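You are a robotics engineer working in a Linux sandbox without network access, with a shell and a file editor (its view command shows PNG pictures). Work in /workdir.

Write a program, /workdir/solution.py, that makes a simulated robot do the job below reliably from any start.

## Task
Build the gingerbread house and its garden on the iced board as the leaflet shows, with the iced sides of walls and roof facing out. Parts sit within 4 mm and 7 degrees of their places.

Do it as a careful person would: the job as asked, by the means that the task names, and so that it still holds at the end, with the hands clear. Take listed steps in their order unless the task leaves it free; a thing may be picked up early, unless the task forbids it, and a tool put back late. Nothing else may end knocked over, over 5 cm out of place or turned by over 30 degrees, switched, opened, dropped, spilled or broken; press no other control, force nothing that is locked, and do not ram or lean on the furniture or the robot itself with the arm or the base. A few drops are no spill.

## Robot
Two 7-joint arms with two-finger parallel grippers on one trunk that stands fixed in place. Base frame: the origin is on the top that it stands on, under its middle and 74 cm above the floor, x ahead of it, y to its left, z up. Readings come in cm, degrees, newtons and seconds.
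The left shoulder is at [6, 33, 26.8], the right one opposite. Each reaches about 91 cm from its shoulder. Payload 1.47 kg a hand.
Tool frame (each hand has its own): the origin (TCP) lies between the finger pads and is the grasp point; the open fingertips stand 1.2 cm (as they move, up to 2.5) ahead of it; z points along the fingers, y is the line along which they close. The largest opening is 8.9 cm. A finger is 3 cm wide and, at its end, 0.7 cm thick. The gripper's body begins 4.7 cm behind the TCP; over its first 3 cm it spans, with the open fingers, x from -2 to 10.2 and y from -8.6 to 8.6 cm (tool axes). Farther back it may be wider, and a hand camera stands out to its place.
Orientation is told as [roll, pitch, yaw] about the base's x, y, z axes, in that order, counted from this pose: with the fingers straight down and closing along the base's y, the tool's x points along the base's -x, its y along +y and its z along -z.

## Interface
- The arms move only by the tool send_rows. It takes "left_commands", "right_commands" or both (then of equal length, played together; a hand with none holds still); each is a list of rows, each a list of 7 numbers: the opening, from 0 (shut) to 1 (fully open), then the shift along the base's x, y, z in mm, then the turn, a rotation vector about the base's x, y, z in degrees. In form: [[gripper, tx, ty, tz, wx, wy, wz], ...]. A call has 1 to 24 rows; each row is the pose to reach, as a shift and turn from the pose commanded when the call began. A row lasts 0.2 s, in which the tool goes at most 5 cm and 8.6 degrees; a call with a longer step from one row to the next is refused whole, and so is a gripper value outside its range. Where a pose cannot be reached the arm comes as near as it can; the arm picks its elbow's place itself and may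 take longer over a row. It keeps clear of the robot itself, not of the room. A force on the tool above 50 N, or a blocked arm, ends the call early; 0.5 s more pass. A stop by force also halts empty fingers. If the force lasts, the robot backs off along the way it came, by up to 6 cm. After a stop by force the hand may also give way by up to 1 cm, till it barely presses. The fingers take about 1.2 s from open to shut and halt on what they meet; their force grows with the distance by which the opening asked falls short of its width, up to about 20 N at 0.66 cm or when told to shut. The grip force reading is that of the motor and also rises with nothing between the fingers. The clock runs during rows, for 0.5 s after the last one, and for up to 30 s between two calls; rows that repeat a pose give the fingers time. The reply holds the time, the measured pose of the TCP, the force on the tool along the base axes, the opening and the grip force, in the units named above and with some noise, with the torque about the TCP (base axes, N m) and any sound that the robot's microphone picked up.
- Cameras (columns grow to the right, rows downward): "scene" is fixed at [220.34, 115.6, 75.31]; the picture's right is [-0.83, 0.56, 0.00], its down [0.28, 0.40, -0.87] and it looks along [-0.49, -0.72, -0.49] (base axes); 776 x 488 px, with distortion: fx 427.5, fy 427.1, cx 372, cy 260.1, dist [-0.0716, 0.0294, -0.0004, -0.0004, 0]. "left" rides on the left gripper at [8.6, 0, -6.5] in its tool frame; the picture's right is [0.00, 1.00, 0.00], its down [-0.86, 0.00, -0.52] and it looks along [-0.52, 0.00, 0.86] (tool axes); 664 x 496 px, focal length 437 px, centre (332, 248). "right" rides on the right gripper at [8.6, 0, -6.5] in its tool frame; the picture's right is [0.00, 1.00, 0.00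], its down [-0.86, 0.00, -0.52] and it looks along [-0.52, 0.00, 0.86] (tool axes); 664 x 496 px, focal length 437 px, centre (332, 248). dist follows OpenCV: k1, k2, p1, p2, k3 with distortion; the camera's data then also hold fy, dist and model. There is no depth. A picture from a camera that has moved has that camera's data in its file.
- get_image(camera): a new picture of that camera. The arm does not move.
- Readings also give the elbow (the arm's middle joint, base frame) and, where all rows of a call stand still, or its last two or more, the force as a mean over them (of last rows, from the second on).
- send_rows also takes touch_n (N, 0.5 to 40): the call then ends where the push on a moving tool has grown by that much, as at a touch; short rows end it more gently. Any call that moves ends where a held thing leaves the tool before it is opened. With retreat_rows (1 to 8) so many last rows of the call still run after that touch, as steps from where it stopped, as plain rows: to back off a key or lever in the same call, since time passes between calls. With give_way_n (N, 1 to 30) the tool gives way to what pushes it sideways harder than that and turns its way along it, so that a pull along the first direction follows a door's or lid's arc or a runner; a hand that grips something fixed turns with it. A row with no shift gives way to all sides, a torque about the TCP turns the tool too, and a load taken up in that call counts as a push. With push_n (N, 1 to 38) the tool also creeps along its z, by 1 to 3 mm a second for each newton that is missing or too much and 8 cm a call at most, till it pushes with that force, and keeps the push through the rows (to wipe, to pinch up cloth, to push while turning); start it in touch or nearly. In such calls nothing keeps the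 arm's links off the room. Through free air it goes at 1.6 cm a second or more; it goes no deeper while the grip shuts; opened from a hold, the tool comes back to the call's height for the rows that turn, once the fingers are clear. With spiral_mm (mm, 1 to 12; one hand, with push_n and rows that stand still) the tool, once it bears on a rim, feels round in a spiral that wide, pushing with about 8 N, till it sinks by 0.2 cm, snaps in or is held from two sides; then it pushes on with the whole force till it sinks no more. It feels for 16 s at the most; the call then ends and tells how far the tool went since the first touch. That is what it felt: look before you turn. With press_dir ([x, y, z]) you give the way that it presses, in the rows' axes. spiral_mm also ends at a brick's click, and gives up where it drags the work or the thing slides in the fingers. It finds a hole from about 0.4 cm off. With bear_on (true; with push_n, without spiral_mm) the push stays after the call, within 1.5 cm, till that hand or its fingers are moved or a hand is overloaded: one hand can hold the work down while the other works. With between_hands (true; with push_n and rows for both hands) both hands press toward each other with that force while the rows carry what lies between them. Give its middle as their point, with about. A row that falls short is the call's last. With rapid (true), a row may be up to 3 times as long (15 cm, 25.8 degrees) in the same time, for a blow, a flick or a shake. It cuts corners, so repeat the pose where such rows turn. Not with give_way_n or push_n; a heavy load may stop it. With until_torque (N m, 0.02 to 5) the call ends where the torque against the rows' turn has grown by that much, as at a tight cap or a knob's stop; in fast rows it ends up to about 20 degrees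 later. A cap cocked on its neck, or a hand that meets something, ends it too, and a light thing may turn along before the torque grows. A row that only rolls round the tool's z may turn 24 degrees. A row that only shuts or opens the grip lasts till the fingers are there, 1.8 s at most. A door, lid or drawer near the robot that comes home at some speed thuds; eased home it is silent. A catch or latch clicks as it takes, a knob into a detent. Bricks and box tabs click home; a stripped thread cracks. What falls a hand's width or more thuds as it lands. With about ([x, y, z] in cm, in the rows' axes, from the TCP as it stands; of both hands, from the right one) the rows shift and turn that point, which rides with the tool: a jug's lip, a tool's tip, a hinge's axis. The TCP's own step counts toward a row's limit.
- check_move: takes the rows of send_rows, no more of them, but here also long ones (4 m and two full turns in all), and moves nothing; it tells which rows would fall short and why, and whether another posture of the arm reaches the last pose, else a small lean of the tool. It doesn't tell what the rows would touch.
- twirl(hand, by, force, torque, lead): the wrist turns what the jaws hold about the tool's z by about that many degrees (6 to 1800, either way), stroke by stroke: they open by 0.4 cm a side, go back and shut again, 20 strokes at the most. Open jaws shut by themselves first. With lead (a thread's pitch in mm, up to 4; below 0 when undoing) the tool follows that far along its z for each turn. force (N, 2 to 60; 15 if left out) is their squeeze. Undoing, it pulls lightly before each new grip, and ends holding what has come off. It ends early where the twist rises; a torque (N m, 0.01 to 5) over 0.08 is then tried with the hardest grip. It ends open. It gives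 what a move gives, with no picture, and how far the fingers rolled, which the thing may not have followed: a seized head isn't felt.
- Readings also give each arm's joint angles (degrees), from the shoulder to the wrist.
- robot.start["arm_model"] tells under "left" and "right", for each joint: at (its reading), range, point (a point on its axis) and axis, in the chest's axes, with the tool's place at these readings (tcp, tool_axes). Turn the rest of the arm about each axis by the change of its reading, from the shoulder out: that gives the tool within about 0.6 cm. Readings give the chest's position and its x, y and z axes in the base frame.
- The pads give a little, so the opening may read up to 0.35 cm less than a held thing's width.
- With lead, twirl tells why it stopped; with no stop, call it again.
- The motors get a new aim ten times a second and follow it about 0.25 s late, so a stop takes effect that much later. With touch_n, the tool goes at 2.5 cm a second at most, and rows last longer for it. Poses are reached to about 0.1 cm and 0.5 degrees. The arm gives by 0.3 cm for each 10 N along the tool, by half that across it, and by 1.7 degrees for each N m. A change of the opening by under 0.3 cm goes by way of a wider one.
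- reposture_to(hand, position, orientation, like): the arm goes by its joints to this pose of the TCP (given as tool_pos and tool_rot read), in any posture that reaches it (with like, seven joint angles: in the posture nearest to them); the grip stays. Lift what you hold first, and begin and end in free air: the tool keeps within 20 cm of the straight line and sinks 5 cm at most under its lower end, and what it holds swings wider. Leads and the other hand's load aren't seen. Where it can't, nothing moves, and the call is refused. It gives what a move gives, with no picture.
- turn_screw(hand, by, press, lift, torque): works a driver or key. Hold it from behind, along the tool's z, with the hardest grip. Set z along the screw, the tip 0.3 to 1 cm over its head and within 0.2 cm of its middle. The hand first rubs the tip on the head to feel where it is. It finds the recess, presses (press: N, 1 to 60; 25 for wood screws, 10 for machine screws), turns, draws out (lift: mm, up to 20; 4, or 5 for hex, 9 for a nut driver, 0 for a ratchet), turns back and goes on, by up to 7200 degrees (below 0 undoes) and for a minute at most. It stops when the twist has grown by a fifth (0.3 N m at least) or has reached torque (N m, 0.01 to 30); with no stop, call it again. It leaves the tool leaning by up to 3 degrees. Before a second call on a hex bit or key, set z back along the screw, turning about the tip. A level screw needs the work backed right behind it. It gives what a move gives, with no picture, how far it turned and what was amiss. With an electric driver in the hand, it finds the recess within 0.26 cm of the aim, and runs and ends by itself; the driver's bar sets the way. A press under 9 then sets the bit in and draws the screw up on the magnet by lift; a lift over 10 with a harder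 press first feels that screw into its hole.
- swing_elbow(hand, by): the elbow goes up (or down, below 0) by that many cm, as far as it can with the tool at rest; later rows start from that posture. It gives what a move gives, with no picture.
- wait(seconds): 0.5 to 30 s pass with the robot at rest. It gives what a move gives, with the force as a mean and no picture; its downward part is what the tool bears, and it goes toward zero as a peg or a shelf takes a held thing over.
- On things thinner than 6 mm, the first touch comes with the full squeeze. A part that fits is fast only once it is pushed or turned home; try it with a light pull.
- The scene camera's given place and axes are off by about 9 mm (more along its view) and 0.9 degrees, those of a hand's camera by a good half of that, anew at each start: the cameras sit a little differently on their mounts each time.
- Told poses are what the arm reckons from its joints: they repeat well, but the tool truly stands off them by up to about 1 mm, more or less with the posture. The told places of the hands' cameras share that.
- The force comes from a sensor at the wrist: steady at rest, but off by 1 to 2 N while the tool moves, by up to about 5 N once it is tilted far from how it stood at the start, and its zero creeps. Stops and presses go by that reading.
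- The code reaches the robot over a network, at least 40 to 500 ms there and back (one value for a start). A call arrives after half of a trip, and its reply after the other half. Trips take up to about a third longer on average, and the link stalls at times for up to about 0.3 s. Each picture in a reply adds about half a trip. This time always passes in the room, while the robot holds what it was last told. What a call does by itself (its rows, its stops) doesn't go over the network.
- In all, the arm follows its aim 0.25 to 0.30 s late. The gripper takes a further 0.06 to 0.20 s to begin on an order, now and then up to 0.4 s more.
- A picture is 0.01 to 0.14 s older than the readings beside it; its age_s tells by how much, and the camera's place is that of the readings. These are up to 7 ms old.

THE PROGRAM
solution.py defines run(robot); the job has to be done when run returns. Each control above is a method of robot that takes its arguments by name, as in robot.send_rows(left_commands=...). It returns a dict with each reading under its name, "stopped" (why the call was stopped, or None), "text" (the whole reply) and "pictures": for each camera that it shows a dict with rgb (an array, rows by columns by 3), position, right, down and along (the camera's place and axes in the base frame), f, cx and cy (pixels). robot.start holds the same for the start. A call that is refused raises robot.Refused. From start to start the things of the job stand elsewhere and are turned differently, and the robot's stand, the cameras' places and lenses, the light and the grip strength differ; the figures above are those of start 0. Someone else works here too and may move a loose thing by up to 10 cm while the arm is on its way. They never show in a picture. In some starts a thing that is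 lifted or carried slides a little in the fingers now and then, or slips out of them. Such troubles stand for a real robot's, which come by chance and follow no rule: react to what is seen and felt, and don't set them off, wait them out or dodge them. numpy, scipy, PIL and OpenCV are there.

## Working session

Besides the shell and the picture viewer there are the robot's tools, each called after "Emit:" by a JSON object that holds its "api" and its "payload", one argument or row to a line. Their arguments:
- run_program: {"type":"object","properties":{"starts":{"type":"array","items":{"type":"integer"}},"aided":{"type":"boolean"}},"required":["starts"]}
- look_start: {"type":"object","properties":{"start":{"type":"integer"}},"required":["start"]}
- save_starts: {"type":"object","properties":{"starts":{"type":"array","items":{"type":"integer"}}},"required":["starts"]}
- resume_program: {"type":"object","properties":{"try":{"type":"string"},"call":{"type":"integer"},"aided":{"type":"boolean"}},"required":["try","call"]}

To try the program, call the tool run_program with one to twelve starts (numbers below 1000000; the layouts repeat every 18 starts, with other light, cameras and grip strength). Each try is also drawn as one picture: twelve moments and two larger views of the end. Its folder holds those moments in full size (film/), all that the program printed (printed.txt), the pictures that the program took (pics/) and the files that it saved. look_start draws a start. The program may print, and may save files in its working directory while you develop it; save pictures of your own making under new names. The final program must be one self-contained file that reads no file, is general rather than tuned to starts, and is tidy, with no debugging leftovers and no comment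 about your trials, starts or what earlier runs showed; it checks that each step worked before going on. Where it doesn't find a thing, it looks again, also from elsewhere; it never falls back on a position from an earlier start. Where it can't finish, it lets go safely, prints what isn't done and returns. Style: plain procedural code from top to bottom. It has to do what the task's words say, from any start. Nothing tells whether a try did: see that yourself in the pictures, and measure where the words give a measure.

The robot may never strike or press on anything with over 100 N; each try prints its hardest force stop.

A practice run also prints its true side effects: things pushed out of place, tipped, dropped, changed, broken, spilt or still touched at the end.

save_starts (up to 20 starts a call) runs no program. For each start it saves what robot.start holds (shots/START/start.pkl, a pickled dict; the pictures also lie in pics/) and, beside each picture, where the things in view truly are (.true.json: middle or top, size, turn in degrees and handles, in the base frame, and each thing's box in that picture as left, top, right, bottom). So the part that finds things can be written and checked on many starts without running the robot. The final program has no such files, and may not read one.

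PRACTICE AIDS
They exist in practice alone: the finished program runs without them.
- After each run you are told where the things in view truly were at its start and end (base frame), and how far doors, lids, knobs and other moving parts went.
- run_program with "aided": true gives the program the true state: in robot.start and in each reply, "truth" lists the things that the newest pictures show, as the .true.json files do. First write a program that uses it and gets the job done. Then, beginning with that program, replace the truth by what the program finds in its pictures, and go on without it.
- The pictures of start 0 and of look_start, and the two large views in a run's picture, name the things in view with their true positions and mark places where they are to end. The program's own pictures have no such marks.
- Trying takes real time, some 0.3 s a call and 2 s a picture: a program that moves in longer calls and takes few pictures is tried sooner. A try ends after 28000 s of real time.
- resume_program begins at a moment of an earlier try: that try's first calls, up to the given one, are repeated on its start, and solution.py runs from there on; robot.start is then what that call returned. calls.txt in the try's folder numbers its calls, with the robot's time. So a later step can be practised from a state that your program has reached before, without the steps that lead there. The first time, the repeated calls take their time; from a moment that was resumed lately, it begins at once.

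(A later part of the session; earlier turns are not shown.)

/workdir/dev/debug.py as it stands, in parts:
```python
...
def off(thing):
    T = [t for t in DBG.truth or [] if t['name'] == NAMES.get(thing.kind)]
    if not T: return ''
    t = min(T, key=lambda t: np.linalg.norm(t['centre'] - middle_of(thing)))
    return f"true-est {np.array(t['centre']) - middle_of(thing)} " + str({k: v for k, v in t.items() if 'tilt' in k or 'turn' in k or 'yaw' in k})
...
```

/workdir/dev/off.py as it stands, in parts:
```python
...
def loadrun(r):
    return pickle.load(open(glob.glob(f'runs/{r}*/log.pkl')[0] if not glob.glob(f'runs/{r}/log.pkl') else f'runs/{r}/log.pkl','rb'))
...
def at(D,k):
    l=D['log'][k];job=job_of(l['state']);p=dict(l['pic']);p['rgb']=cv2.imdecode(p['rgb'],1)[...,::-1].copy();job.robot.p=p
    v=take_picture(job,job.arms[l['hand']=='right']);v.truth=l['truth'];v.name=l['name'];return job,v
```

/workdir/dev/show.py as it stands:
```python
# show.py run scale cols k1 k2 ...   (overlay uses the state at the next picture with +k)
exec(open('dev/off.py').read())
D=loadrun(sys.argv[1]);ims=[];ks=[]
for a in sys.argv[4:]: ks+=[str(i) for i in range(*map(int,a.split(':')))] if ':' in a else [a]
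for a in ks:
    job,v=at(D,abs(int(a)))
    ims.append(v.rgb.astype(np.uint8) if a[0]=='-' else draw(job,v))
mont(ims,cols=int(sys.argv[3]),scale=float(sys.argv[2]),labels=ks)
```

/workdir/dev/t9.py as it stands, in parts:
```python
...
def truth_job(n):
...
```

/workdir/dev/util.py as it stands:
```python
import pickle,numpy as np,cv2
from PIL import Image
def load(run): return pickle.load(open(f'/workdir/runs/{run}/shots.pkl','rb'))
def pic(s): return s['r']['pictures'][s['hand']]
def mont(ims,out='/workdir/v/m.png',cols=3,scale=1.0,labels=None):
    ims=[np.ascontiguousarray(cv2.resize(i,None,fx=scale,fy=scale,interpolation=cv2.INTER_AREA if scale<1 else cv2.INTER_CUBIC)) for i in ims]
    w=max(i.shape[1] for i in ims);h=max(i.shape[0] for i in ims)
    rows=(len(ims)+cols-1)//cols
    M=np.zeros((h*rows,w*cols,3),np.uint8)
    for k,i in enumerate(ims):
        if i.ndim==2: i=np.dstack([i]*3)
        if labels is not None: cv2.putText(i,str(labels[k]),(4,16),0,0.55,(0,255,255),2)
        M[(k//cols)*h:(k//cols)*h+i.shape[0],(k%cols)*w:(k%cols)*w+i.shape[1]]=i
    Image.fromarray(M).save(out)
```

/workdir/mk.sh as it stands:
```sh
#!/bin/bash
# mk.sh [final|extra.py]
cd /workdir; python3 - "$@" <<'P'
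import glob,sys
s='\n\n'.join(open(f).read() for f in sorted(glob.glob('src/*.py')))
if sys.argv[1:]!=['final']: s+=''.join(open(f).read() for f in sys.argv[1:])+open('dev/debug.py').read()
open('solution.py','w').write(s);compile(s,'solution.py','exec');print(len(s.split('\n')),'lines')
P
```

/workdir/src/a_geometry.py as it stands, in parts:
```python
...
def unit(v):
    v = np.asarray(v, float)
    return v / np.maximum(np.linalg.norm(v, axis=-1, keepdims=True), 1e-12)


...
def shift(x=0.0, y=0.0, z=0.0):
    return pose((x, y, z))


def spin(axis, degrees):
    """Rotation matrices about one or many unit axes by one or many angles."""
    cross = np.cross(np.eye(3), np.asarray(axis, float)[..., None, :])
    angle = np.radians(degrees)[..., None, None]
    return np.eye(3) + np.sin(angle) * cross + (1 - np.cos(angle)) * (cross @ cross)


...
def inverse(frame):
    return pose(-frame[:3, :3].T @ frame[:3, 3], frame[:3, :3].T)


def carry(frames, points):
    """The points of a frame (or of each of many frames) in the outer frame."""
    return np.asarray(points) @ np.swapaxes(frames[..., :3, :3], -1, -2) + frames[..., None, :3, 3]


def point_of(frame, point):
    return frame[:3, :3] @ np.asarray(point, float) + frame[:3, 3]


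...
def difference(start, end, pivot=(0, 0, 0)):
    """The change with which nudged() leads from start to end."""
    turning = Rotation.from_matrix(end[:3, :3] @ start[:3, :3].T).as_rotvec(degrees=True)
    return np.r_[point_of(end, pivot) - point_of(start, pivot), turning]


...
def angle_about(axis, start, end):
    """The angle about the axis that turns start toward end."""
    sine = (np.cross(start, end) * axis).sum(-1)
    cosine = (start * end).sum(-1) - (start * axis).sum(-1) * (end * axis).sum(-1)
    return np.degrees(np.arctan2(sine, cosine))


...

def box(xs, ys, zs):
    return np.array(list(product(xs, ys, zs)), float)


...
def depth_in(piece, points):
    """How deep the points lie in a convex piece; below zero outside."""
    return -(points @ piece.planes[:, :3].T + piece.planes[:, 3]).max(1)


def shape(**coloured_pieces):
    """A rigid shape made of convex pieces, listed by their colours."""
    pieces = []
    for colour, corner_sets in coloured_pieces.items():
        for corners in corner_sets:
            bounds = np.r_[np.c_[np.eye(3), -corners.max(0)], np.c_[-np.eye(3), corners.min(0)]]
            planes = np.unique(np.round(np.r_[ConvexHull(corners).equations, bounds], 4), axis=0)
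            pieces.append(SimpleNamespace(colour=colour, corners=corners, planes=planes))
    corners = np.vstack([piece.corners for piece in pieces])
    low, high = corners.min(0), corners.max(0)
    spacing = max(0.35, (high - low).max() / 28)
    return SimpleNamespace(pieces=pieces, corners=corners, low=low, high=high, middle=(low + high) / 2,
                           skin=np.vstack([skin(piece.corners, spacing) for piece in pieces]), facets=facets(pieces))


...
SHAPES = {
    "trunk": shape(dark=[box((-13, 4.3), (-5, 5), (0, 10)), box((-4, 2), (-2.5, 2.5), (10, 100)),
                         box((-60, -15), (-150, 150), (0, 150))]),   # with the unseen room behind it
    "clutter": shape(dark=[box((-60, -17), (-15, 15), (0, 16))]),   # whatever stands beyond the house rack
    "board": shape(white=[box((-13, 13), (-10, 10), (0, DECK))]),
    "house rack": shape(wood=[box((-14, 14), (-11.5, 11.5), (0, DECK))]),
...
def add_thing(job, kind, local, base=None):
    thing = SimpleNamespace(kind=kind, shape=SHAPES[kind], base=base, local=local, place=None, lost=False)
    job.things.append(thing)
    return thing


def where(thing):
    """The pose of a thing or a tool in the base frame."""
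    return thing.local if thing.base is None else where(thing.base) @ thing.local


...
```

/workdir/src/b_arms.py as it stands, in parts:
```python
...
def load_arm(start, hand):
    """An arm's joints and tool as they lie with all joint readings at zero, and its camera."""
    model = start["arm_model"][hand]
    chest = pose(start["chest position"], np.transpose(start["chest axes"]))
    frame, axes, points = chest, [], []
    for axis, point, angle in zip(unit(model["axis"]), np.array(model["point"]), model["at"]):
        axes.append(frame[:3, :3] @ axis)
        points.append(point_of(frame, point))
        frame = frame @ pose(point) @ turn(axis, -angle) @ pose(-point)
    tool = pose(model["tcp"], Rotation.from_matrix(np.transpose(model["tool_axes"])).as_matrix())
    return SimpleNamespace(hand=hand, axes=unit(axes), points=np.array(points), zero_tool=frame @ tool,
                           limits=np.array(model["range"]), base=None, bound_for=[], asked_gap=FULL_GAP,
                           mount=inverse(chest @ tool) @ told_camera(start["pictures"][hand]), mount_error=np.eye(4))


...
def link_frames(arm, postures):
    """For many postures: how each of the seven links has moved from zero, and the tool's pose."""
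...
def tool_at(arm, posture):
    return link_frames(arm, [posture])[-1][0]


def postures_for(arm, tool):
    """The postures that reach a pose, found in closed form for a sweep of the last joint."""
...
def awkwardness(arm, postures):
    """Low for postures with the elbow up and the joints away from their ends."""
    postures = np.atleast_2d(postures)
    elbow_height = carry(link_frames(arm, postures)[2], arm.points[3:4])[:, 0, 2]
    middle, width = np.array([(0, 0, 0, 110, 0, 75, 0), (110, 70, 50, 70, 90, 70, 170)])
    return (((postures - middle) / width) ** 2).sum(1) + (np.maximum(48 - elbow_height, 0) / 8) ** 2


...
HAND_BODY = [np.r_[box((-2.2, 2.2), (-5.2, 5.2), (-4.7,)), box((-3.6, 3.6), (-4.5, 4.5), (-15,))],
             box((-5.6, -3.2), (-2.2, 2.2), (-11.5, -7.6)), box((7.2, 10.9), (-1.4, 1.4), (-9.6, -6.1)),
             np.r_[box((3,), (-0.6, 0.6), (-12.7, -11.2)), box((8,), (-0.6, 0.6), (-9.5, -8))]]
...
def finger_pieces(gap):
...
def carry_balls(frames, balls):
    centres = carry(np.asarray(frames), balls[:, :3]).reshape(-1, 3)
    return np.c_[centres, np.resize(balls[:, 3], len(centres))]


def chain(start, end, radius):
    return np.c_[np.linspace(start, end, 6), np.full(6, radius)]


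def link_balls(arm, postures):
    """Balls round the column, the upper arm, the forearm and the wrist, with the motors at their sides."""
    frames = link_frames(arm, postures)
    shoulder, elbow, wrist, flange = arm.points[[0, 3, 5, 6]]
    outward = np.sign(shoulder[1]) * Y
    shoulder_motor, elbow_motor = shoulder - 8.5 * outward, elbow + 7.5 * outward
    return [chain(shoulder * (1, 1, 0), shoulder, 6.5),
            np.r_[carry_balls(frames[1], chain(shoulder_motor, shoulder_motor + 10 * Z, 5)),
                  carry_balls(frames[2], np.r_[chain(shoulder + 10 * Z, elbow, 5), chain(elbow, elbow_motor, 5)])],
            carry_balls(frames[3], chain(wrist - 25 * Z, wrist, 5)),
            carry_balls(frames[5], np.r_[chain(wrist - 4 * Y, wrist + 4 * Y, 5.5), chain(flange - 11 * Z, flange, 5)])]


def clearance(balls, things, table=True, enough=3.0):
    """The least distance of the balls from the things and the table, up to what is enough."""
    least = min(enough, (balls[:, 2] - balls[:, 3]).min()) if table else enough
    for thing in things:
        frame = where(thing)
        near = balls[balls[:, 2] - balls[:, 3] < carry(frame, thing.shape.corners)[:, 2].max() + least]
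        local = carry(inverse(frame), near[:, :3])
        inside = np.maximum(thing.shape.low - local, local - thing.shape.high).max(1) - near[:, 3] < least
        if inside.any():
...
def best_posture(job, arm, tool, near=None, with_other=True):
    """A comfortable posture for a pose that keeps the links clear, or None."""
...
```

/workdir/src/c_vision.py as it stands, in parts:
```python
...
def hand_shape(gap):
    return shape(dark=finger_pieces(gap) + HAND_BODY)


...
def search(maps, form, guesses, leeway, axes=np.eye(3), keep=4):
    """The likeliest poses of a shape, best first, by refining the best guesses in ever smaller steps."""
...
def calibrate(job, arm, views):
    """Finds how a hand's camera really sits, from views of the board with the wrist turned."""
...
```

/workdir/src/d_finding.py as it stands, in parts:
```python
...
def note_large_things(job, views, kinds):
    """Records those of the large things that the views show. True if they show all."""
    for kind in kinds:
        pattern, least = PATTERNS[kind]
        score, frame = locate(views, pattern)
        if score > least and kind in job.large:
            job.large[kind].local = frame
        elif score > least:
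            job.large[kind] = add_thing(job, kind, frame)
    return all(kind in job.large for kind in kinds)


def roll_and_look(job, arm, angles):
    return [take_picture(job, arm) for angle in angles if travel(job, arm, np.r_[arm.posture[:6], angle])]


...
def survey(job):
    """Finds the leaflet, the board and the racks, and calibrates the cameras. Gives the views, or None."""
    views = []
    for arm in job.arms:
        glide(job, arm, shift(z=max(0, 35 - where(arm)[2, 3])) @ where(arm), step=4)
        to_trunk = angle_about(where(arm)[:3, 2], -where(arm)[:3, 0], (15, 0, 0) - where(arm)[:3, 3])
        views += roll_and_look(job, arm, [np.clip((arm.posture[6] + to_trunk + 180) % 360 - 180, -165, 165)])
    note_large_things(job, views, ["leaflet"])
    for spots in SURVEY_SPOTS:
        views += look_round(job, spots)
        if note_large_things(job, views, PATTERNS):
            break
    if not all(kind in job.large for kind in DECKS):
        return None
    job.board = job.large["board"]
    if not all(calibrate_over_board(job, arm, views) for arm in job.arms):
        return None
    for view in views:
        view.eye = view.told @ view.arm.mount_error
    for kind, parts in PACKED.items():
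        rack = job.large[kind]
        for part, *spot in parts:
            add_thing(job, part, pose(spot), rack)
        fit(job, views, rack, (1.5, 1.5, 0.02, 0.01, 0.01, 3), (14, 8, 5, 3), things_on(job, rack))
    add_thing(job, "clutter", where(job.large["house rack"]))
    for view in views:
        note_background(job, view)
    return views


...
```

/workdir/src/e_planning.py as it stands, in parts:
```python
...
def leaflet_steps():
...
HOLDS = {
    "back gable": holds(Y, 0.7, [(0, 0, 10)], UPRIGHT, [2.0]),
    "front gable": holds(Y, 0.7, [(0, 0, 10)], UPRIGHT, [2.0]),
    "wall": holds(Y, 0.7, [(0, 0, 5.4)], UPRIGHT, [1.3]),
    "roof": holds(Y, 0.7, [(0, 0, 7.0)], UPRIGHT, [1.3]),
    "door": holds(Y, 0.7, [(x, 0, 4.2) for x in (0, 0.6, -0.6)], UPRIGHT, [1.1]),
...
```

View /workdir/runs/005_start0/film.png

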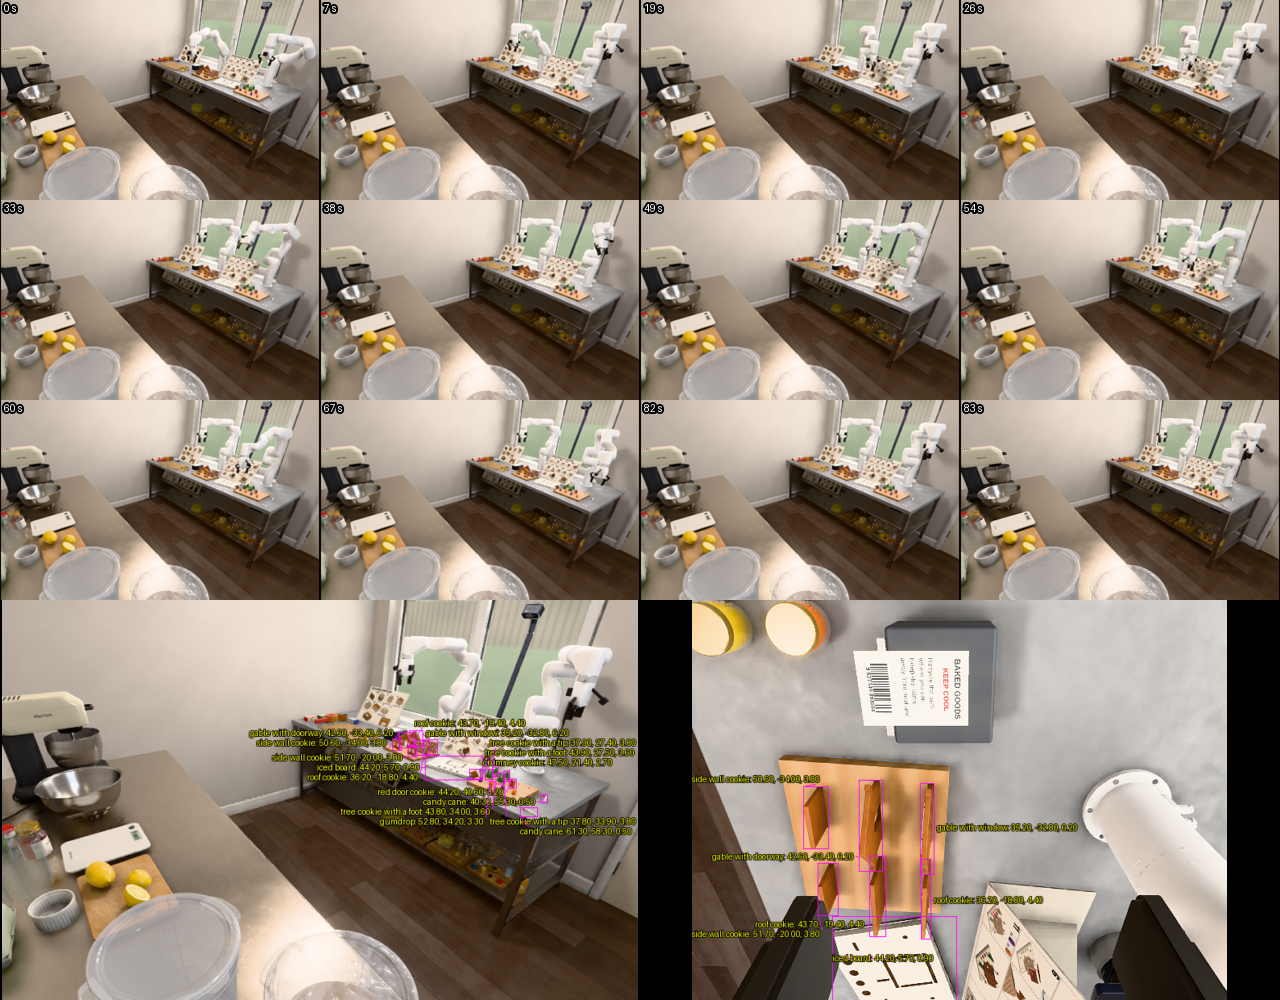

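```bash
cd /workdir && cat > dev/ed.py <<'E'
import glob
def rep(a,b,n=1):
    hits=[f for f in sorted(glob.glob('/workdir/src/*.py')) if a in open(f).read()]
    c=sum(open(f).read().count(a) for f in hits)
    assert c==n or (n==0 and c),(c,a)
    for f in hits: s=open(f).read();open(f,'w').write(s.replace(a,b))
def func(name,new):
    import re
    for f in sorted(glob.glob('/workdir/src/*.py')):
        s=open(f).read();m=re.search(r'^def '+name+r'\(.*?(?=\n\n\n|\n?\Z)',s,re.S|re.M)
        if m:
            new=new.strip('\n');open(f,'w').write(s[:m.start()]+new+s[m.end()+(0 if new else 3):]);return
    raise KeyError(name)
E
python3 - <<'E'
exec(open('dev/ed.py').read())
rep('''            bounds = np.r_[np.c_[np.eye(3), -corners.max(0)], np.c_[-np.eye(3), corners.min(0)]]
            planes = np.unique(np.round(np.r_[ConvexHull(corners).equations, bounds], 4), axis=0)
            pieces.append(SimpleNamespace(colour=colour, corners=corners, planes=planes))''',
'''            planes = np.unique(np.round(ConvexHull(corners).equations, 4), axis=0)
            bounds = np.r_[planes, np.c_[COMPASS, -(corners @ COMPASS.T).max(0)]]
            pieces.append(SimpleNamespace(colour=colour, corners=corners, planes=planes, bounds=bounds))''')
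rep("-(points @ piece.planes[:, :3].T + piece.planes[:, 3]).max(1)","-(points @ piece.bounds[:, :3].T + piece.bounds[:, 3]).max(1)")
rep('''def box(xs, ys, zs):''','''COMPASS = unit([way for way in product((-1, 0, 1), repeat=3) if any(way)])


def box(xs, ys, zs):''')
func('link_balls','''
def link_balls(arm, postures):
    """Balls round the column, the upper arm, the forearm and the wrist, with the motors at their sides."""
    frames = link_frames(arm, postures)
    shoulder, elbow, wrist, flange = arm.points[[0, 3, 5, 6]]
    outward = np.sign(shoulder[1]) * Y
    return [chain(shoulder * (1, 1, 0), shoulder, 6.5),
            np.r_[carry_balls(frames[1], chain(shoulder, shoulder - 4 * outward + 10 * Z, 5)),
                  carry_balls(frames[2], np.r_[chain(shoulder + 10 * Z, elbow, 5), chain(elbow, elbow + 7 * outward, 5)])],
            carry_balls(frames[3], chain(wrist - 25 * Z, wrist, 5)),
            carry_balls(frames[5], np.r_[chain(wrist - 4 * Y, wrist + 4 * Y, 5.5), chain(flange - 11 * Z, flange, 5)])]


def free_swing(job, arm):
    """How far outward the first joint can turn before the motor inside the shoulder comes near anything."""
    shoulder = arm.points[0]
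    for angle in range(20, -180, -5):
        motor = shoulder + spin(arm.axes[0], angle) @ (-7.5 * np.sign(shoulder[1]) * Y)
        if clearance(np.r_[motor, 5][None], job.things) < 0.5:
            break
    return angle + 10''')
rep('''    return (((postures - middle) / width) ** 2).sum(1) + (np.maximum(48 - elbow_height, 0) / 8) ** 2''',
'''    return ((((postures - middle) / width) ** 2).sum(1) + (np.maximum(48 - elbow_height, 0) / 8) ** 2
            + 3 * (postures[:, 0] < arm.swing))''')
rep("base=None, bound_for=[],","base=None, bound_for=[], swing=0,")
rep('''            job.large[kind] = add_thing(job, kind, frame)
''','''            job.large[kind] = add_thing(job, kind, frame)
    for arm in job.arms if "leaflet" in job.large else []:
        arm.swing = free_swing(job, arm)
''')
E
cat > dev/t10.py <<'E'
exec(open('dev/off.py').read())
D=loadrun('006');job,v=at(D,5);print([free_swing(job,a) for a in job.arms])
job,V=pickle.load(open('v/two.pkl','rb'))['005_start0']
for t in job.things:t.shape=SHAPES[t.kind]
print([free_swing(job,a) for a in job.arms],carry(job.things[1].local,SHAPES['leaflet'].corners)[[1,5]])
__name__='x';exec(open('dev/t9.py').read())
job=truth_job(1);arm=job.arms[1];part=[p for p in job.things if p.kind=='wall'][0];s=leaflet_steps()[1]
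for h in HOLDS['wall'][:2]:
    for T in(where(part)@h.tool,where(job.board)@s.poses[0]@h.tool):
        q=best_posture(job,arm,shift(z=6)@T,None,False);o=postures_for(arm,T);print(q,len(o),np.abs(o-q).max(1).min() if q is not None else 0,awkwardness(arm,q))
E
python3 dev/t10.py
```

```text
[-165, 10]
[-15, -165] [[ 11.02 -16.63  27.16]
 [ 15.51  26.13  27.16]]
[ 34.84   2.62 -38.3  131.58   2.25  46.38  90.  ] 195 9.514890430236413 [1.23]
[  45.98    4.01   -3.73  129.21    0.36   46.78 -138.  ] 155 9.755809415369328 [1.08]
[ 34.97   2.62 -38.43 131.58   2.26  46.37 -90.  ] 195 9.51510968570274 [1.24]
[ 45.98   4.02  -3.73 129.2    0.36  46.78  42.  ] 153 9.754915901441393 [0.48]
```

```bash
cd /workdir && ./mk.sh && python3 -c "import solution"
```

```text
1556 lines
```

Emit:
{"api": "run_program", "payload": {
  "starts": [1],
  "aided": true
}}

```text
start 1: the program ran to its end; ended at 168 s after 78 calls; force stops 0; side effects: none; picture: runs/007_start1/film.png
truly, at the start (base frame, cm): iced board middle [43.0, 2.0, 0.9], turned 90.0 degrees; gable with doorway middle [42.0, -34.9, 6.2], turned 85.0 degrees; gable with window middle [34.5, -34.2, 6.2], turned 85.0 degrees; red door cookie middle [45.0, 34.5, 3.2], turned 90.0 degrees; chimney cookie middle [44.9, 47.7, 2.1], turned 137.0 degrees; side wall cookie middle [49.9, -35.6, 3.8], turned 85.0 degrees; roof cookie middle [43.3, -20.9, 4.4], turned 85.0 degrees; tree cookie with a foot middle [44.5, 21.5, 3.6], turned 90.0 degrees; tree cookie with a tip middle [38.5, 21.5, 3.8], turned 90.0 degrees; candy cane middle [30.1, 43.3, 0.5], turned -156.0 degrees; side wall cookie middle [51.3, -21.7, 3.8], turned 85.0 degrees; roof cookie middle [35.8, -20.2, 4.4], turned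 85.0 degrees; tree cookie with a foot middle [44.5, 28.0, 3.6], turned 90.0 degrees; tree cookie with a tip middle [38.5, 28.0, 3.8], turned 90.0 degrees; candy cane middle [48.8, 54.8, 0.5], turned -89.0 degrees; gumdrop middle [53.5, 28.0, 3.3], turned 90.0 degrees
truly, at the end (base frame, cm): iced board middle [43.0, 2.0, 0.9], turned 90.0 degrees; gable with doorway middle [42.0, -34.9, 6.2], turned 85.0 degrees; gable with window middle [34.5, -34.2, 6.2], turned 85.0 degrees; red door cookie middle [45.0, 34.5, 3.2], turned 90.0 degrees; chimney cookie middle [44.9, 47.7, 2.1], turned 137.0 degrees; side wall cookie middle [49.9, -35.6, 3.8], turned 85.0 degrees; roof cookie middle [43.3, -20.9, 4.4], turned 85.0 degrees; tree cookie with a foot middle [44.5, 21.5, 3.6], turned 90.0 degrees; tree cookie with a tip middle [38.5, 21.5, 3.8], turned 90.0 degrees; candy cane middle [30.1, 43.3, 0.5], turned -156.0 degrees; side wall cookie middle [51.3, -21.7, 3.8], turned 85.0 degrees; roof cookie middle [35.8, -20.2, 4.4], turned 85.0 degrees; tree cookie with a foot middle [44.5, 28.0, 3.6], turned 90.0 degrees; tree cookie with a tip middle [38.5, 28.0, 3.8], turned 90.0 degrees; candy cane middle [48.8, 54.8, 0.5], turned -89.0 degrees; gumdrop middle [53.5, 28.0, 3.3], turned 90.0 degrees
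Traceback (most recent call last):
  File "solution.py", line 1551, in run
    try: _run(robot)
         ~~~~^^^^^^^
  File "solution.py", line 1477, in run
    find(job, add_thing(job, kind, shift(z=-50)), views)
    ~~~~^^^^^^^^^^^^^^^^^^^^^^^^^^^^^^^^^^^^^^^^^^^^^^^^
  File "solution.py", line 1189, in find
    for _, frame in sightings(job, views, part):
                    ~~~~~~~~~^^^^^^^^^^^^^^^^^^
  File "solution.py", line 1125, in sightings
    for view in views:
                ^^^^^
TypeError: 'NoneType' object is not iterable

[78 167s/198 p32] END
```

```bash
cd /workdir; cut -c1-190 runs/007_start1/log.txt | head -30; python3 dev/show.py 007 .5 5 0:15
```

```text
[6 12s/17 p1] locate 0.38 [28.4 -2.4] 84.00 cpu 1.9
[22 38s/52 p8] locate 0.43 [28.4 -2. ] 88.00 cpu 2.3
[22 38s/53 p8] locate 0.36 [43.2  2.4] 88.00
[22 38s/54 p8] locate 0.60 [ 44.4 -27.6] 84.00 cpu 1.5
[22 38s/56 p8] locate 0.76 [46.8 30.8] 92.00 cpu 2.3
[29 60s/79 p11] calibrate left False [0. 0. 0. 0. 0. 0.] true-est [-0.2 -0.4  0. ] {'yaw': 90.0, 'tilt': 0}
[36 75s/98 p14] calibrate left False [0. 0. 0. 0. 0. 0.] true-est [-0.2 -0.4  0. ] {'yaw': 90.0, 'tilt': 0}
[43 90s/113 p17] calibrate left False [0. 0. 0. 0. 0. 0.] true-est [-0.2 -0.4  0. ] {'yaw': 90.0, 'tilt': 0}
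[50 105s/129 p20] calibrate left False [0. 0. 0. 0. 0. 0.] true-est [-0.2 -0.4  0. ] {'yaw': 90.0, 'tilt': 0}
[57 120s/147 p23] calibrate left False [0. 0. 0. 0. 0. 0.] true-est [-0.2 -0.4  0. ] {'yaw': 90.0, 'tilt': 0} cpu 1.0
[64 136s/165 p26] calibrate left False [0. 0. 0. 0. 0. 0.] true-est [-0.2 -0.4  0. ] {'yaw': 90.0, 'tilt': 0} cpu 1.2
[71 151s/181 p29] calibrate left False [0. 0. 0. 0. 0. 0.] true-est [-0.2 -0.4  0. ] {'yaw': 90.0, 'tilt': 0} cpu 1.4
[78 167s/198 p32] calibrate left False [0. 0. 0. 0. 0. 0.] true-est [-0.2 -0.4  0. ] {'yaw': 90.0, 'tilt': 0} cpu 1.4
[78 167s/198 p32] Traceback (most recent call last):
  File "solution.py", line 1551, in run
    try: _run(robot)
         ~~~~^^^^^^^
  File "solution.py", line 1477, in run
    find(job, add_thing(job, kind, shift(z=-50)), views)
    ~~~~^^^^^^^^^^^^^^^^^^^^^^^^^^^^^^^^^^^^^^^^^^^^^^^^
  File "solution.py", line 1189, in find
    for _, frame in sightings(job, views, part):
                    ~~~~~~~~~^^^^^^^^^^^^^^^^^^
  File "solution.py", line 1125, in sightings
    for view in views:
                ^^^^^
TypeError: 'NoneType' object is not iterable

[78 167s/198 p32] END
```

View /workdir/v/m.png

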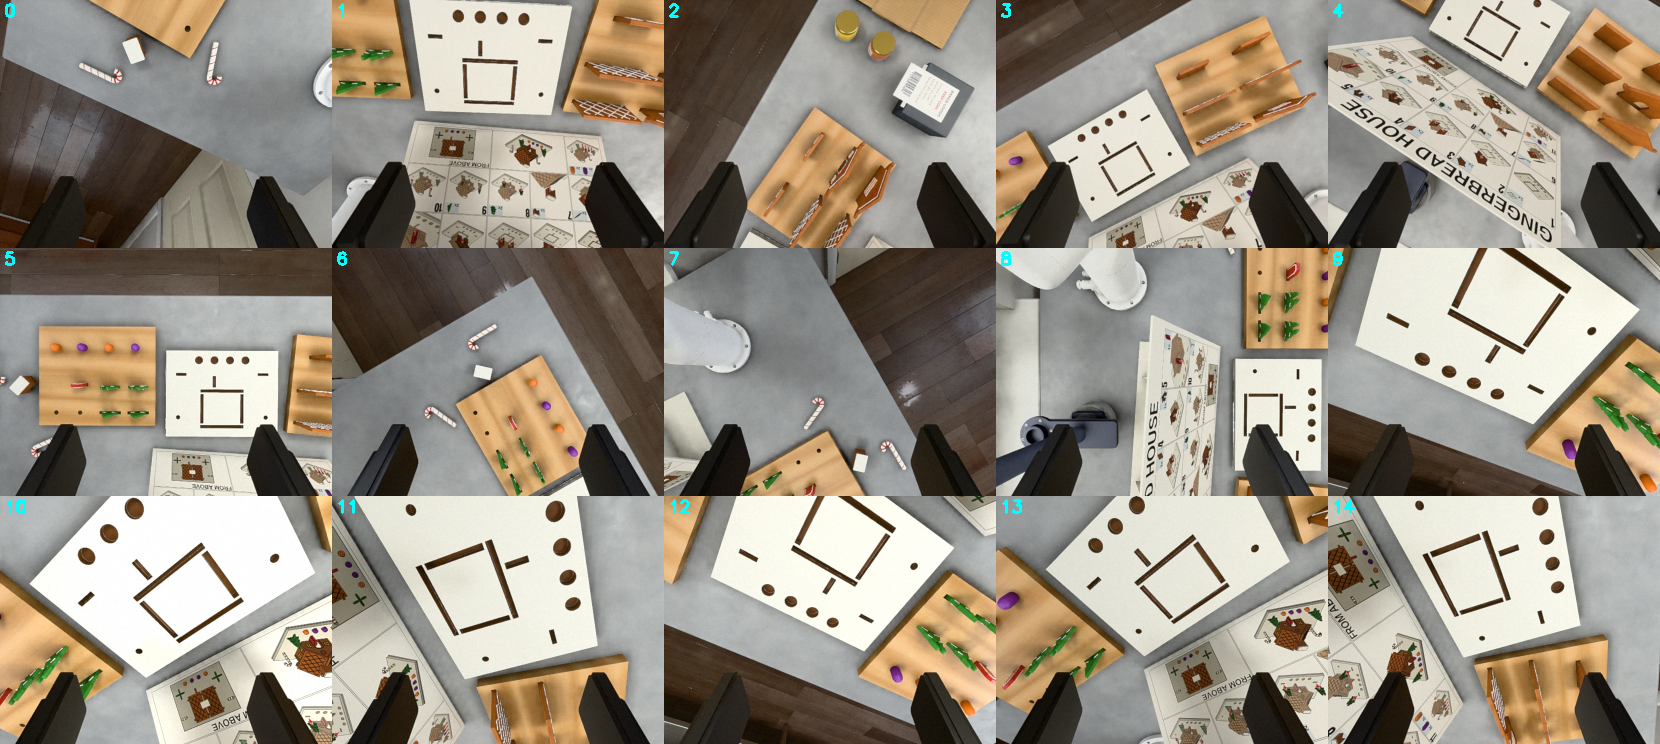

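```bash
cd /workdir && python3 - <<'E'
exec(open('dev/ed.py').read())
rep("finger_pieces(gap) + HAND_BODY)","finger_pieces(gap) + HAND_BODY[:2])")
rep('''        to_trunk = angle_about(where(arm)[:3, 2], -where(arm)[:3, 0], (15, 0, 0) - where(arm)[:3, 3])
        views += roll_and_look(job, arm, [np.clip((arm.posture[6] + to_trunk + 180) % 360 - 180, -165, 165)])
''','''        eyes = {roll: tool_at(arm, np.r_[arm.posture[:6], roll]) @ arm.mount for roll in range(-160, 161, 20)}
        views += roll_and_look(job, arm, [max(eyes, key=lambda roll: point_of(inverse(eyes[roll]), 15 * X)[2])])
''')
E
cat > dev/t10.py <<'E'
exec(open('dev/off.py').read())
D=loadrun('007');V=[at(D,k)[1] for k in(5,8,9,10,11)];job,v=at(D,11);arm=job.arms[0]
print(calibrate(job,arm,V),difference(np.eye(4),arm.mount_error),job.board.local[:3,3])
E
python3 dev/t10.py && ./mk.sh
```

```text
True [-0.08 -0.33 -0.58 -0.29  0.15 -0.05] [43.05  2.05 -0.  ]
1556 lines
```

Emit:
{"api": "run_program", "payload": {
  "starts": [1],
  "aided": true
}}

```text
start 1: the program ran to its end; ended at 315 s after 178 calls; force stops 0; side effects: gh front broken; gh back broken; gh side0 broken; gh roof0 broken; gh door broken; gh chimney broken; picture: runs/008_start1/film.png
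truly, at the start (base frame, cm): iced board middle [43.0, 2.0, 0.9], turned 90.0 degrees; gable with doorway middle [42.0, -34.9, 6.2], turned 85.0 degrees; gable with window middle [34.5, -34.2, 6.2], turned 85.0 degrees; red door cookie middle [45.0, 34.5, 3.2], turned 90.0 degrees; chimney cookie middle [44.9, 47.7, 2.1], turned 137.0 degrees; side wall cookie middle [49.9, -35.6, 3.8], turned 85.0 degrees; roof cookie middle [43.3, -20.9, 4.4], turned 85.0 degrees; tree cookie with a foot middle [44.5, 21.5, 3.6], turned 90.0 degrees; tree cookie with a tip middle [38.5, 21.5, 3.8], turned 90.0 degrees; candy cane middle [30.1, 43.3, 0.5], turned -156.0 degrees; side wall cookie middle [51.3, -21.7, 3.8], turned 85.0 degrees; roof cookie middle [35.8, -20.2, 4.4], turned 85.0 degrees; tree cookie with a foot middle [44.5, 28.0, 3.6], turned 90.0 degrees; tree cookie with a tip middle [38.5, 28.0, 3.8], turned 90.0 degrees; candy cane middle [48.8, 54.8, 0.5], turned -89.0 degrees; gumdrop middle [53.5, 28.0, 3.3], turned 90.0 degrees
truly, at the end (base frame, cm): iced board middle [43.0, 2.0, 0.9], turned 90.0 degrees; gable with doorway middle [955.0, -210.2, -6068.4], turned 85.0 degrees; gable with window middle [954.9, -310.2, -6068.4], turned 85.0 degrees; red door cookie middle [45.8, 3.7, 3.2], turned 0.0 degrees; chimney cookie middle [46.4, 5.9, 3.9], turned -175.0 degrees; side wall cookie middle [954.9, -410.2, -6070.8], turned 84.0 degrees; roof cookie middle [39.1, -5.9, 2.2], turned -7.0 degrees; tree cookie with a foot middle [44.5, 21.5, 3.6], turned 90.0 degrees; tree cookie with a tip middle [38.5, 21.5, 3.8], turned 90.0 degrees; candy cane middle [30.1, 43.3, 0.5], turned -156.0 degrees; side wall cookie middle [51.3, -21.7, 3.8], turned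 85.0 degrees; roof cookie middle [35.8, -20.2, 4.4], turned 85.0 degrees; tree cookie with a foot middle [44.5, 28.0, 3.6], turned 90.0 degrees; tree cookie with a tip middle [38.5, 28.0, 3.8], turned 90.0 degrees; candy cane middle [48.8, 54.8, 0.5], turned -89.0 degrees; gumdrop middle [53.5, 28.0, 3.3], turned 90.0 degrees
Traceback (most recent call last):
  File "solution.py", line 1551, in run
    try: _run(robot)
         ~~~~^^^^^^^
  File "solution.py", line 1482, in run
    if bring(job, part, spot):
       ~~~~~^^^^^^^^^^^^^^^^^
  File "solution.py", line 1457, in bring
    raise RuntimeError("put failed")
RuntimeError: put failed

[178 315s/464 p51] END
```

```bash
cd /workdir; cut -c1-220 runs/008_start1/log.txt | sed -n '6,200p' | sed "s/'yaw': //; s/'tilt': //" | head -90
```

```text
[29 53s/74 p11] calibrate left True [-0.07 -0.34 -0.58 -0.32  0.12 -0.14] true-est [-0.05 -0.07  0.  ] {90.0, 0}
[37 71s/96 p14] calibrate right True [-0.33  0.56  0.01  0.09  0.96 -0.28] true-est [-0.01 -0.07  0.01] {90.0, 0}
[37 71s/97 p14]   fit survey house rack [0, 1, 2, 3, 4, 5, 6, 7, 8] 0.89 [-0.35 -0.54  0.04 -0.01 -0.    0.53] 
[37 71s/98 p14]   fit survey garden rack [0, 1, 2, 3, 4, 5, 6, 7, 8] 0.92 [ 0.17  0.29  0.01  0.    0.   -2.05] 
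[42 83s/113 p16]   fit settle chimney [15, 16] 0.89 [-0.    0.    0.01 -0.01 -0.01 -0.05] true-est [ 0.04 -0.07  0.04] {137.0, 0}
[42 83s/113 p16] pin_down chimney True [44.86 47.77  2.06] [-0. -0.  1.] true-est [ 0.04 -0.07  0.04] {137.0, 0}
[46 90s/123 p18]   fit settle cane [17, 18] 0.91 [-0.01 -0.01  0.02  0.   -0.01 -0.02] true-est [ 0.04 -0.03 -0.  ] {-156.0, 90}
[46 90s/123 p18] pin_down cane True [30.06 43.33  0.5 ] [-0.  1. -0.] true-est [ 0.04 -0.03 -0.  ] {-156.0, 90} cpu 1.3
[50 99s/136 p20]   fit settle cane [19, 20] 0.91 [-0.01  0.    0.02  0.   -0.   -0.02] true-est [-0.06 -0.07  0.  ] {-89.0, 90}
[50 99s/136 p20] pin_down cane True [48.86 54.87  0.5 ] [-0.  1. -0.] true-est [-0.06 -0.07  0.  ] {-89.0, 90} cpu 1.2
[50 99s/136 p20] plan_move ===== gable with the window right 0.00 0.00 1.00 gap 2.10 2.10 hover 2.20
[50 99s/136 p20] plan_move ===== gable with the window right 0.00 0.00 1.00 gap 2.10 2.10 hover 2.20
[54 109s/147 p21]   fit still_there house rack [21] 0.88 [ 0.05  0.12 -0.11 -0.13 -0.05  0.  ] 
[58 116s/155 p21]     stop send_rows right [34.45, -34.16, 11.01] [-0.1, -0.3, -0.7] 0.60 None ['heard: crash']
[59 118s/159 p21] take True gap 0.60 true-est [  920.4   -276.17 -6080.57] {85.0, 0}
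[65 127s/174 p23]   fit aim board [23] 1.00 [ 0.03 -0.05 -0.05  0.03  0.02 -0.08] true-est [-0.04 -0.02  0.06] {90.0, 0}
[65 127s/174 p23]   fit aim board [22] 1.00 [ 0.04  0.04  0.03  0.02 -0.    0.09] true-est [-0.08 -0.06  0.03] {90.0, 0}
[65 127s/174 p23]   fit aim back gable [23, 22] 0.00 [-0.    0.63  0.04  1.99  0.   -0.03] true-est [  919.67  -312.8  -6079.81] {85.0, 0}
[69 130s/181 p25]   fit aim board [25] 1.00 [-0.03 -0.01  0.02  0.02  0.02 -0.01] true-est [-0.02 -0.01  0.04] {90.0, 0}
[69 130s/181 p25]   fit aim board [24] 1.00 [ 0.07  0.06  0.01  0.02 -0.    0.09] true-est [-0.09 -0.07  0.02] {90.0, 0}
[69 130s/181 p25]   fit aim back gable [25, 24] 0.01 [ 0.   -0.06 -0.07  1.61 -0.01  0.01] true-est [  919.6   -312.21 -6076.64] {85.0, 0}
[71 137s/188 p25] push_home True [ 0.02 -0.03 -0.37 -0.23 -0.13 -0.04] [-0.1 -0.2 -0.4] true-est [  919.6   -312.16 -6074.2 ] {85.0, 0}
[76 142s/196 p27] put True true-est [  919.63  -312.21 -6074.57] {85.0, 0} cpu 1.1
[76 142s/196 p27]   fit bring back gable [26, 27] 0.00 [-0.01 -0.04  0.05  0.75 -0.07  0.05] true-est [  919.64  -312.17 -6074.62] {85.0, 0}
[76 142s/196 p27] plan_move ===== left wall right 0.00 0.00 0.84 gap 2.10 2.10 hover 9.20
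[76 142s/196 p27] plan_move ===== left wall right 0.00 0.00 0.84 gap 2.10 2.10 hover 9.20
[80 149s/204 p28]   fit still_there house rack [28] 0.73 [-0.   -0.01  0.    0.02  0.05 -0.01] 
[84 156s/213 p28]     stop send_rows right [49.88, -35.59, 7.16] [-0.2, -0.2, -0.6] 0.00 stopped in row 2 (right hand): the held thing left the tool; the commanded pose is now the measured one ['heard: crash']
[86 160s/217 p28] take False gap 2.08 true-est [ 1.4  13.91  0.05] {85.0, 0}
[86 160s/217 p28] plan_move ===== right wall right 0.00 0.00 1.35 gap 2.10 2.10 hover 9.20
[86 160s/217 p28] plan_move ===== right wall right 0.00 0.00 1.35 gap 2.10 2.10 hover 9.20
[89 162s/221 p29]   fit still_there house rack [29] 0.58 [ 0.   -0.03  0.01  0.02 -0.   -0.07] 
[89 162s/221 p29] take False gap 4.08 true-est [ 1.41 13.95  0.04] {85.0, 0}
[89 162s/221 p29] plan_move ===== gable with the doorway right 0.00 0.00 0.68 gap 2.10 2.10 hover 2.20
[89 162s/221 p29] plan_move ===== gable with the doorway right 0.00 0.00 0.68 gap 2.10 2.10 hover 2.20
[93 166s/228 p30]   fit still_there house rack [30] 0.72 [-0.03 -0.08  0.05  0.01  0.08  0.08] 
[98 176s/239 p30]     stop send_rows right [41.89, -34.97, 17.14] [0.0, -0.4, -0.8] 0.68 None ['heard: crash']
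[98 176s/239 p30] take True gap 0.68 true-est [  913.11  -175.33 -6080.64] {85.0, 0}
[103 183s/257 p32]   fit aim board [32] 1.00 [ 0.01  0.04  0.    0.03 -0.    0.07] true-est [-0.03 -0.05  0.03] {90.0, 0}
[103 183s/257 p32]   fit aim board [31] 0.99 [ 0.06  0.02 -0.01  0.01 -0.01  0.01] true-est [-0.09 -0.07  0.04] {90.0, 0}
[103 183s/257 p32]   fit aim front gable [32, 31] 0.03 [-0.03  0.04  0.22 -3.2  -0.41 -0.74] true-est [  911.44  -212.23 -6080.01] {85.0, 0}
[107 187s/264 p34]   fit aim board [34] 1.00 [ 0.    0.01 -0.01  0.03 -0.    0.02] true-est [-0.03 -0.06  0.04] {90.0, 0}
[107 187s/264 p34]   fit aim board [33] 0.99 [ 0.05  0.02 -0.    0.   -0.01 -0.03] true-est [-0.09 -0.07  0.04] {90.0, 0}
[107 187s/264 p34]   fit aim front gable [34, 33] 0.05 [-0.01 -0.43 -0.59  2.68 -0.08 -0.06] true-est [  911.43  -211.84 -6076.24] {85.0, 0}
[109 193s/273 p34] push_home True [ 0.04  0.01 -0.3  -0.22  0.27 -0.33] [-0.1  0.1 -1.2] true-est [  911.4   -212.24 -6074.26] {85.0, 0}
[114 198s/281 p36] put True true-est [  911.41  -212.24 -6074.56] {85.0, 0} cpu 1.3
[114 198s/281 p36]   fit bring front gable [35, 36] 0.03 [-0.05 -0.43 -0.02 -5.01  0.27 -0.22] true-est [  911.47  -211.81 -6074.54] {85.0, 0}
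[114 198s/282 p36] plan_move ===== door left 1.00 1.00 1.60 gap 2.10 2.10 hover 11.20
[114 198s/282 p36] plan_move ===== door left 1.00 1.00 1.60 gap 2.10 2.10 hover 11.20
[119 208s/295 p37]   fit still_there garden rack [37] 0.97 [ 0.   -0.07 -0.04  0.09  0.06  0.09] 
[124 218s/310 p37]     stop send_rows left [44.96, 35.52, 12.17] [-0.5, 0.0, -0.1] 0.72 None ['heard: crash']
[124 218s/310 p37] take True gap 0.72 true-est [-0.04  0.02 -0.04] {90.0, 0}
[128 222s/320 p39]   fit aim board [39] 1.00 [ 0.03 -0.    0.03 -0.   -0.01  0.01] true-est [-0.06 -0.05  0.01] {90.0, 0}
[128 222s/320 p39]   fit aim board [38] 0.99 [-0.02 -0.01  0.01 -0.01 -0.01 -0.03] true-est [-0.05 -0.04 -0.  ] {90.0, 0}
[128 222s/320 p39]   fit aim door [39, 38] 0.93 [-0.04  0.01  0.15  0.09  0.46 -0.05] true-est [ 0.03 -0.06 -0.06] {0.0, 0}
[132 229s/333 p41]   fit aim board [41] 0.99 [-0.01 -0.    0.01 -0.03 -0.02 -0.01] true-est [-0.05 -0.05 -0.  ] {90.0, 0}
[132 229s/333 p41]   fit aim board [40] 0.99 [-0.02 -0.04 -0.01 -0.01 -0.   -0.02] true-est [-0.03 -0.01  0.01] {90.0, 0}
[132 229s/333 p41]   fit aim door [41, 40] 0.74 [-0.02  0.04 -0.05 -0.22  0.8   0.14] true-est [ 0.05 -0.01 -0.03] {0.0, 0}
[134 235s/341 p41]     stop send_rows left [46.72, 3.82, 6.1] [-0.4, -0.1, 0.4] 0.68 stopped in row 17 (left hand): the force on the tool changed by as much as was asked; the commanded pose now lies on the row's line, as
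[134 235s/341 p41] push_home True [ 0.01 -0.02  0.1   0.1   0.07 -0.1 ] [-0.4 -0.1  0.4] true-est [ 0.05 -0.03 -0.11] {0.0, 0}
[139 239s/348 p43] put True true-est [ 0.05 -0.05 -0.01] {0.0, 0}
[139 239s/348 p43]   fit bring door [42, 43] 0.90 [-0.03  0.01 -0.09 -0.46 -1.38  0.46] true-est [ 0.08 -0.06  0.09] {0.0, 0}
[139 239s/348 p43] plan_move ===== left roof right 0.00 0.20 1.53 gap 2.10 2.10 hover 2.20
[139 239s/348 p43] plan_move ===== left roof right 0.00 0.20 1.53 gap 2.10 2.10 hover 2.20
[143 248s/358 p44]   fit still_there house rack [44] 0.73 [ 0.01  0.04 -0.06 -0.06 -0.1   0.  ] 
[147 255s/366 p44]     stop send_rows right [43.29, -20.9, 8.69] [-0.1, 0.1, -0.4] 0.72 None ['heard: crash']
[148 257s/369 p44] take True gap 0.68 true-est [0.06 0.09 0.11] {84.0, 0}
[152 264s/387 p46]   fit aim board [46] 0.97 [-0.08  0.1  -0.04  0.   -0.    0.08] true-est [ 0.03 -0.15  0.04] {90.0, 0}
[152 264s/387 p46]   fit aim board [45] 1.00 [ 0.15 -0.1   0.08 -0.01 -0.   -0.14] true-est [-0.13 -0.05 -0.04] {90.0, 0}
[152 264s/387 p46]   fit aim roof [46, 45] 0.65 [-0.16  0.2  -0.    0.14 -0.24  0.22] true-est [ 0.19 -0.1   0.1 ] {0.0, 49}
[156 267s/393 p48]   fit aim board [48] 1.00 [ 0.01 -0.05 -0.01  0.   -0.   -0.05] true-est [ 0.02 -0.1   0.05] {90.0, 0}
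[156 267s/393 p48]   fit aim board [47] 1.00 [ 0.11 -0.01  0.06 -0.    0.   -0.06] true-est [-0.08 -0.09 -0.01] {90.0, 0}
[156 267s/393 p48]   fit aim roof [48, 47] 0.77 [ 0.06 -0.08 -0.03  0.17  0.01  0.01] true-est [ 0.22 -0.11 -0.02] {0.0, 49}
[158 273s/403 p48] push_home True [ 0.01 -0.07 -0.28 -0.18  0.05  0.01] [ 0.1  0.  -0.6] true-est [ 0.21 -0.02  0.04] {0.0, 49}
[163 278s/412 p50] put True true-est [-0.28 -4.74 -7.27] {-7.0, 90} cpu 1.6
[163 278s/412 p50]   fit bring roof [49, 50] 0.07 [0.04 0.02 0.23 0.87 0.83 3.78] true-est [-0.32 -4.75 -7.5 ] {-7.0, 90}
[163 278s/412 p50] plan_move ===== right roof left 0.00 4.17 4.89 gap 2.10 1.20 hover 2.20
[163 278s/412 p50] plan_move ===== right roof left 0.00 4.17 4.89 gap 2.10 1.20 hover 2.20
[163 278s/412 p50] travel FAILED right [ 64.8  56.3  -7.4  48.6 -19.4 117.9  55.9] [ 39.02 -54.26 -40.01 116.56 -33.1  107.14  92.  ]
[163 278s/412 p50] travel FAILED right [ 64.8  56.3  -7.4  48.6 -19.4 117.9  55.9] [-32.64 -31.8   -3.84 119.59  -2.02  92.14 144.  ]
[163 278s/412 p50] travel FAILED right [ 64.8  56.3  -7.4  48.6 -19.4 117.9  55.9] [ 39.01 -54.26 -40.01 116.56 -33.09 107.14 -88.  ]
[163 278s/412 p50] travel FAILED right [ 64.8  56.3  -7.4  48.6 -19.4 117.9  55.9] [ 39.01 -54.25 -40.01 116.56 -33.09 107.14   2.  ]
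[164 278s/413 p50] REFUSED reposture_to it found no way there; nothing moved
[165 284s/419 p50] travel FAILED left [ 26.5  34.1  32.8  79.1 -14.8  76.1   3.1] [ 50.4   31.69  13.21  87.89  -7.81  61.18 -30.  ]
[165 284s/419 p50] take False gap 2.12 true-est [0.01 0.06 0.09] {85.0, 0}
[165 284s/419 p50] plan_move ===== chimney left 0.50 0.50 1.24 gap 4.00 4.00 hover 2.20
[165 284s/419 p50] plan_move ===== chimney left 0.50 0.50 1.24 gap 4.00 4.00 hover 2.20
[165 284s/419 p50] travel FAILED right [ 64.8  56.4  -7.4  48.5 -19.4 118.   55.9] [ 39.02 -54.26 -40.01 116.56 -33.1  107.14  92.  ]
[165 284s/419 p50] travel FAILED right [ 64.8  56.4  -7.4  48.5 -19.4 118.   55.9] [-32.64 -31.8   -3.84 119.59  -2.02  92.14 144.  ]
[165 284s/420 p50] travel FAILED right [ 64.8  56.4  -7.4  48.5 -19.4 118.   55.9] [ 39.01 -54.26 -40.01 116.56 -33.09 107.14 -88.  ]
```

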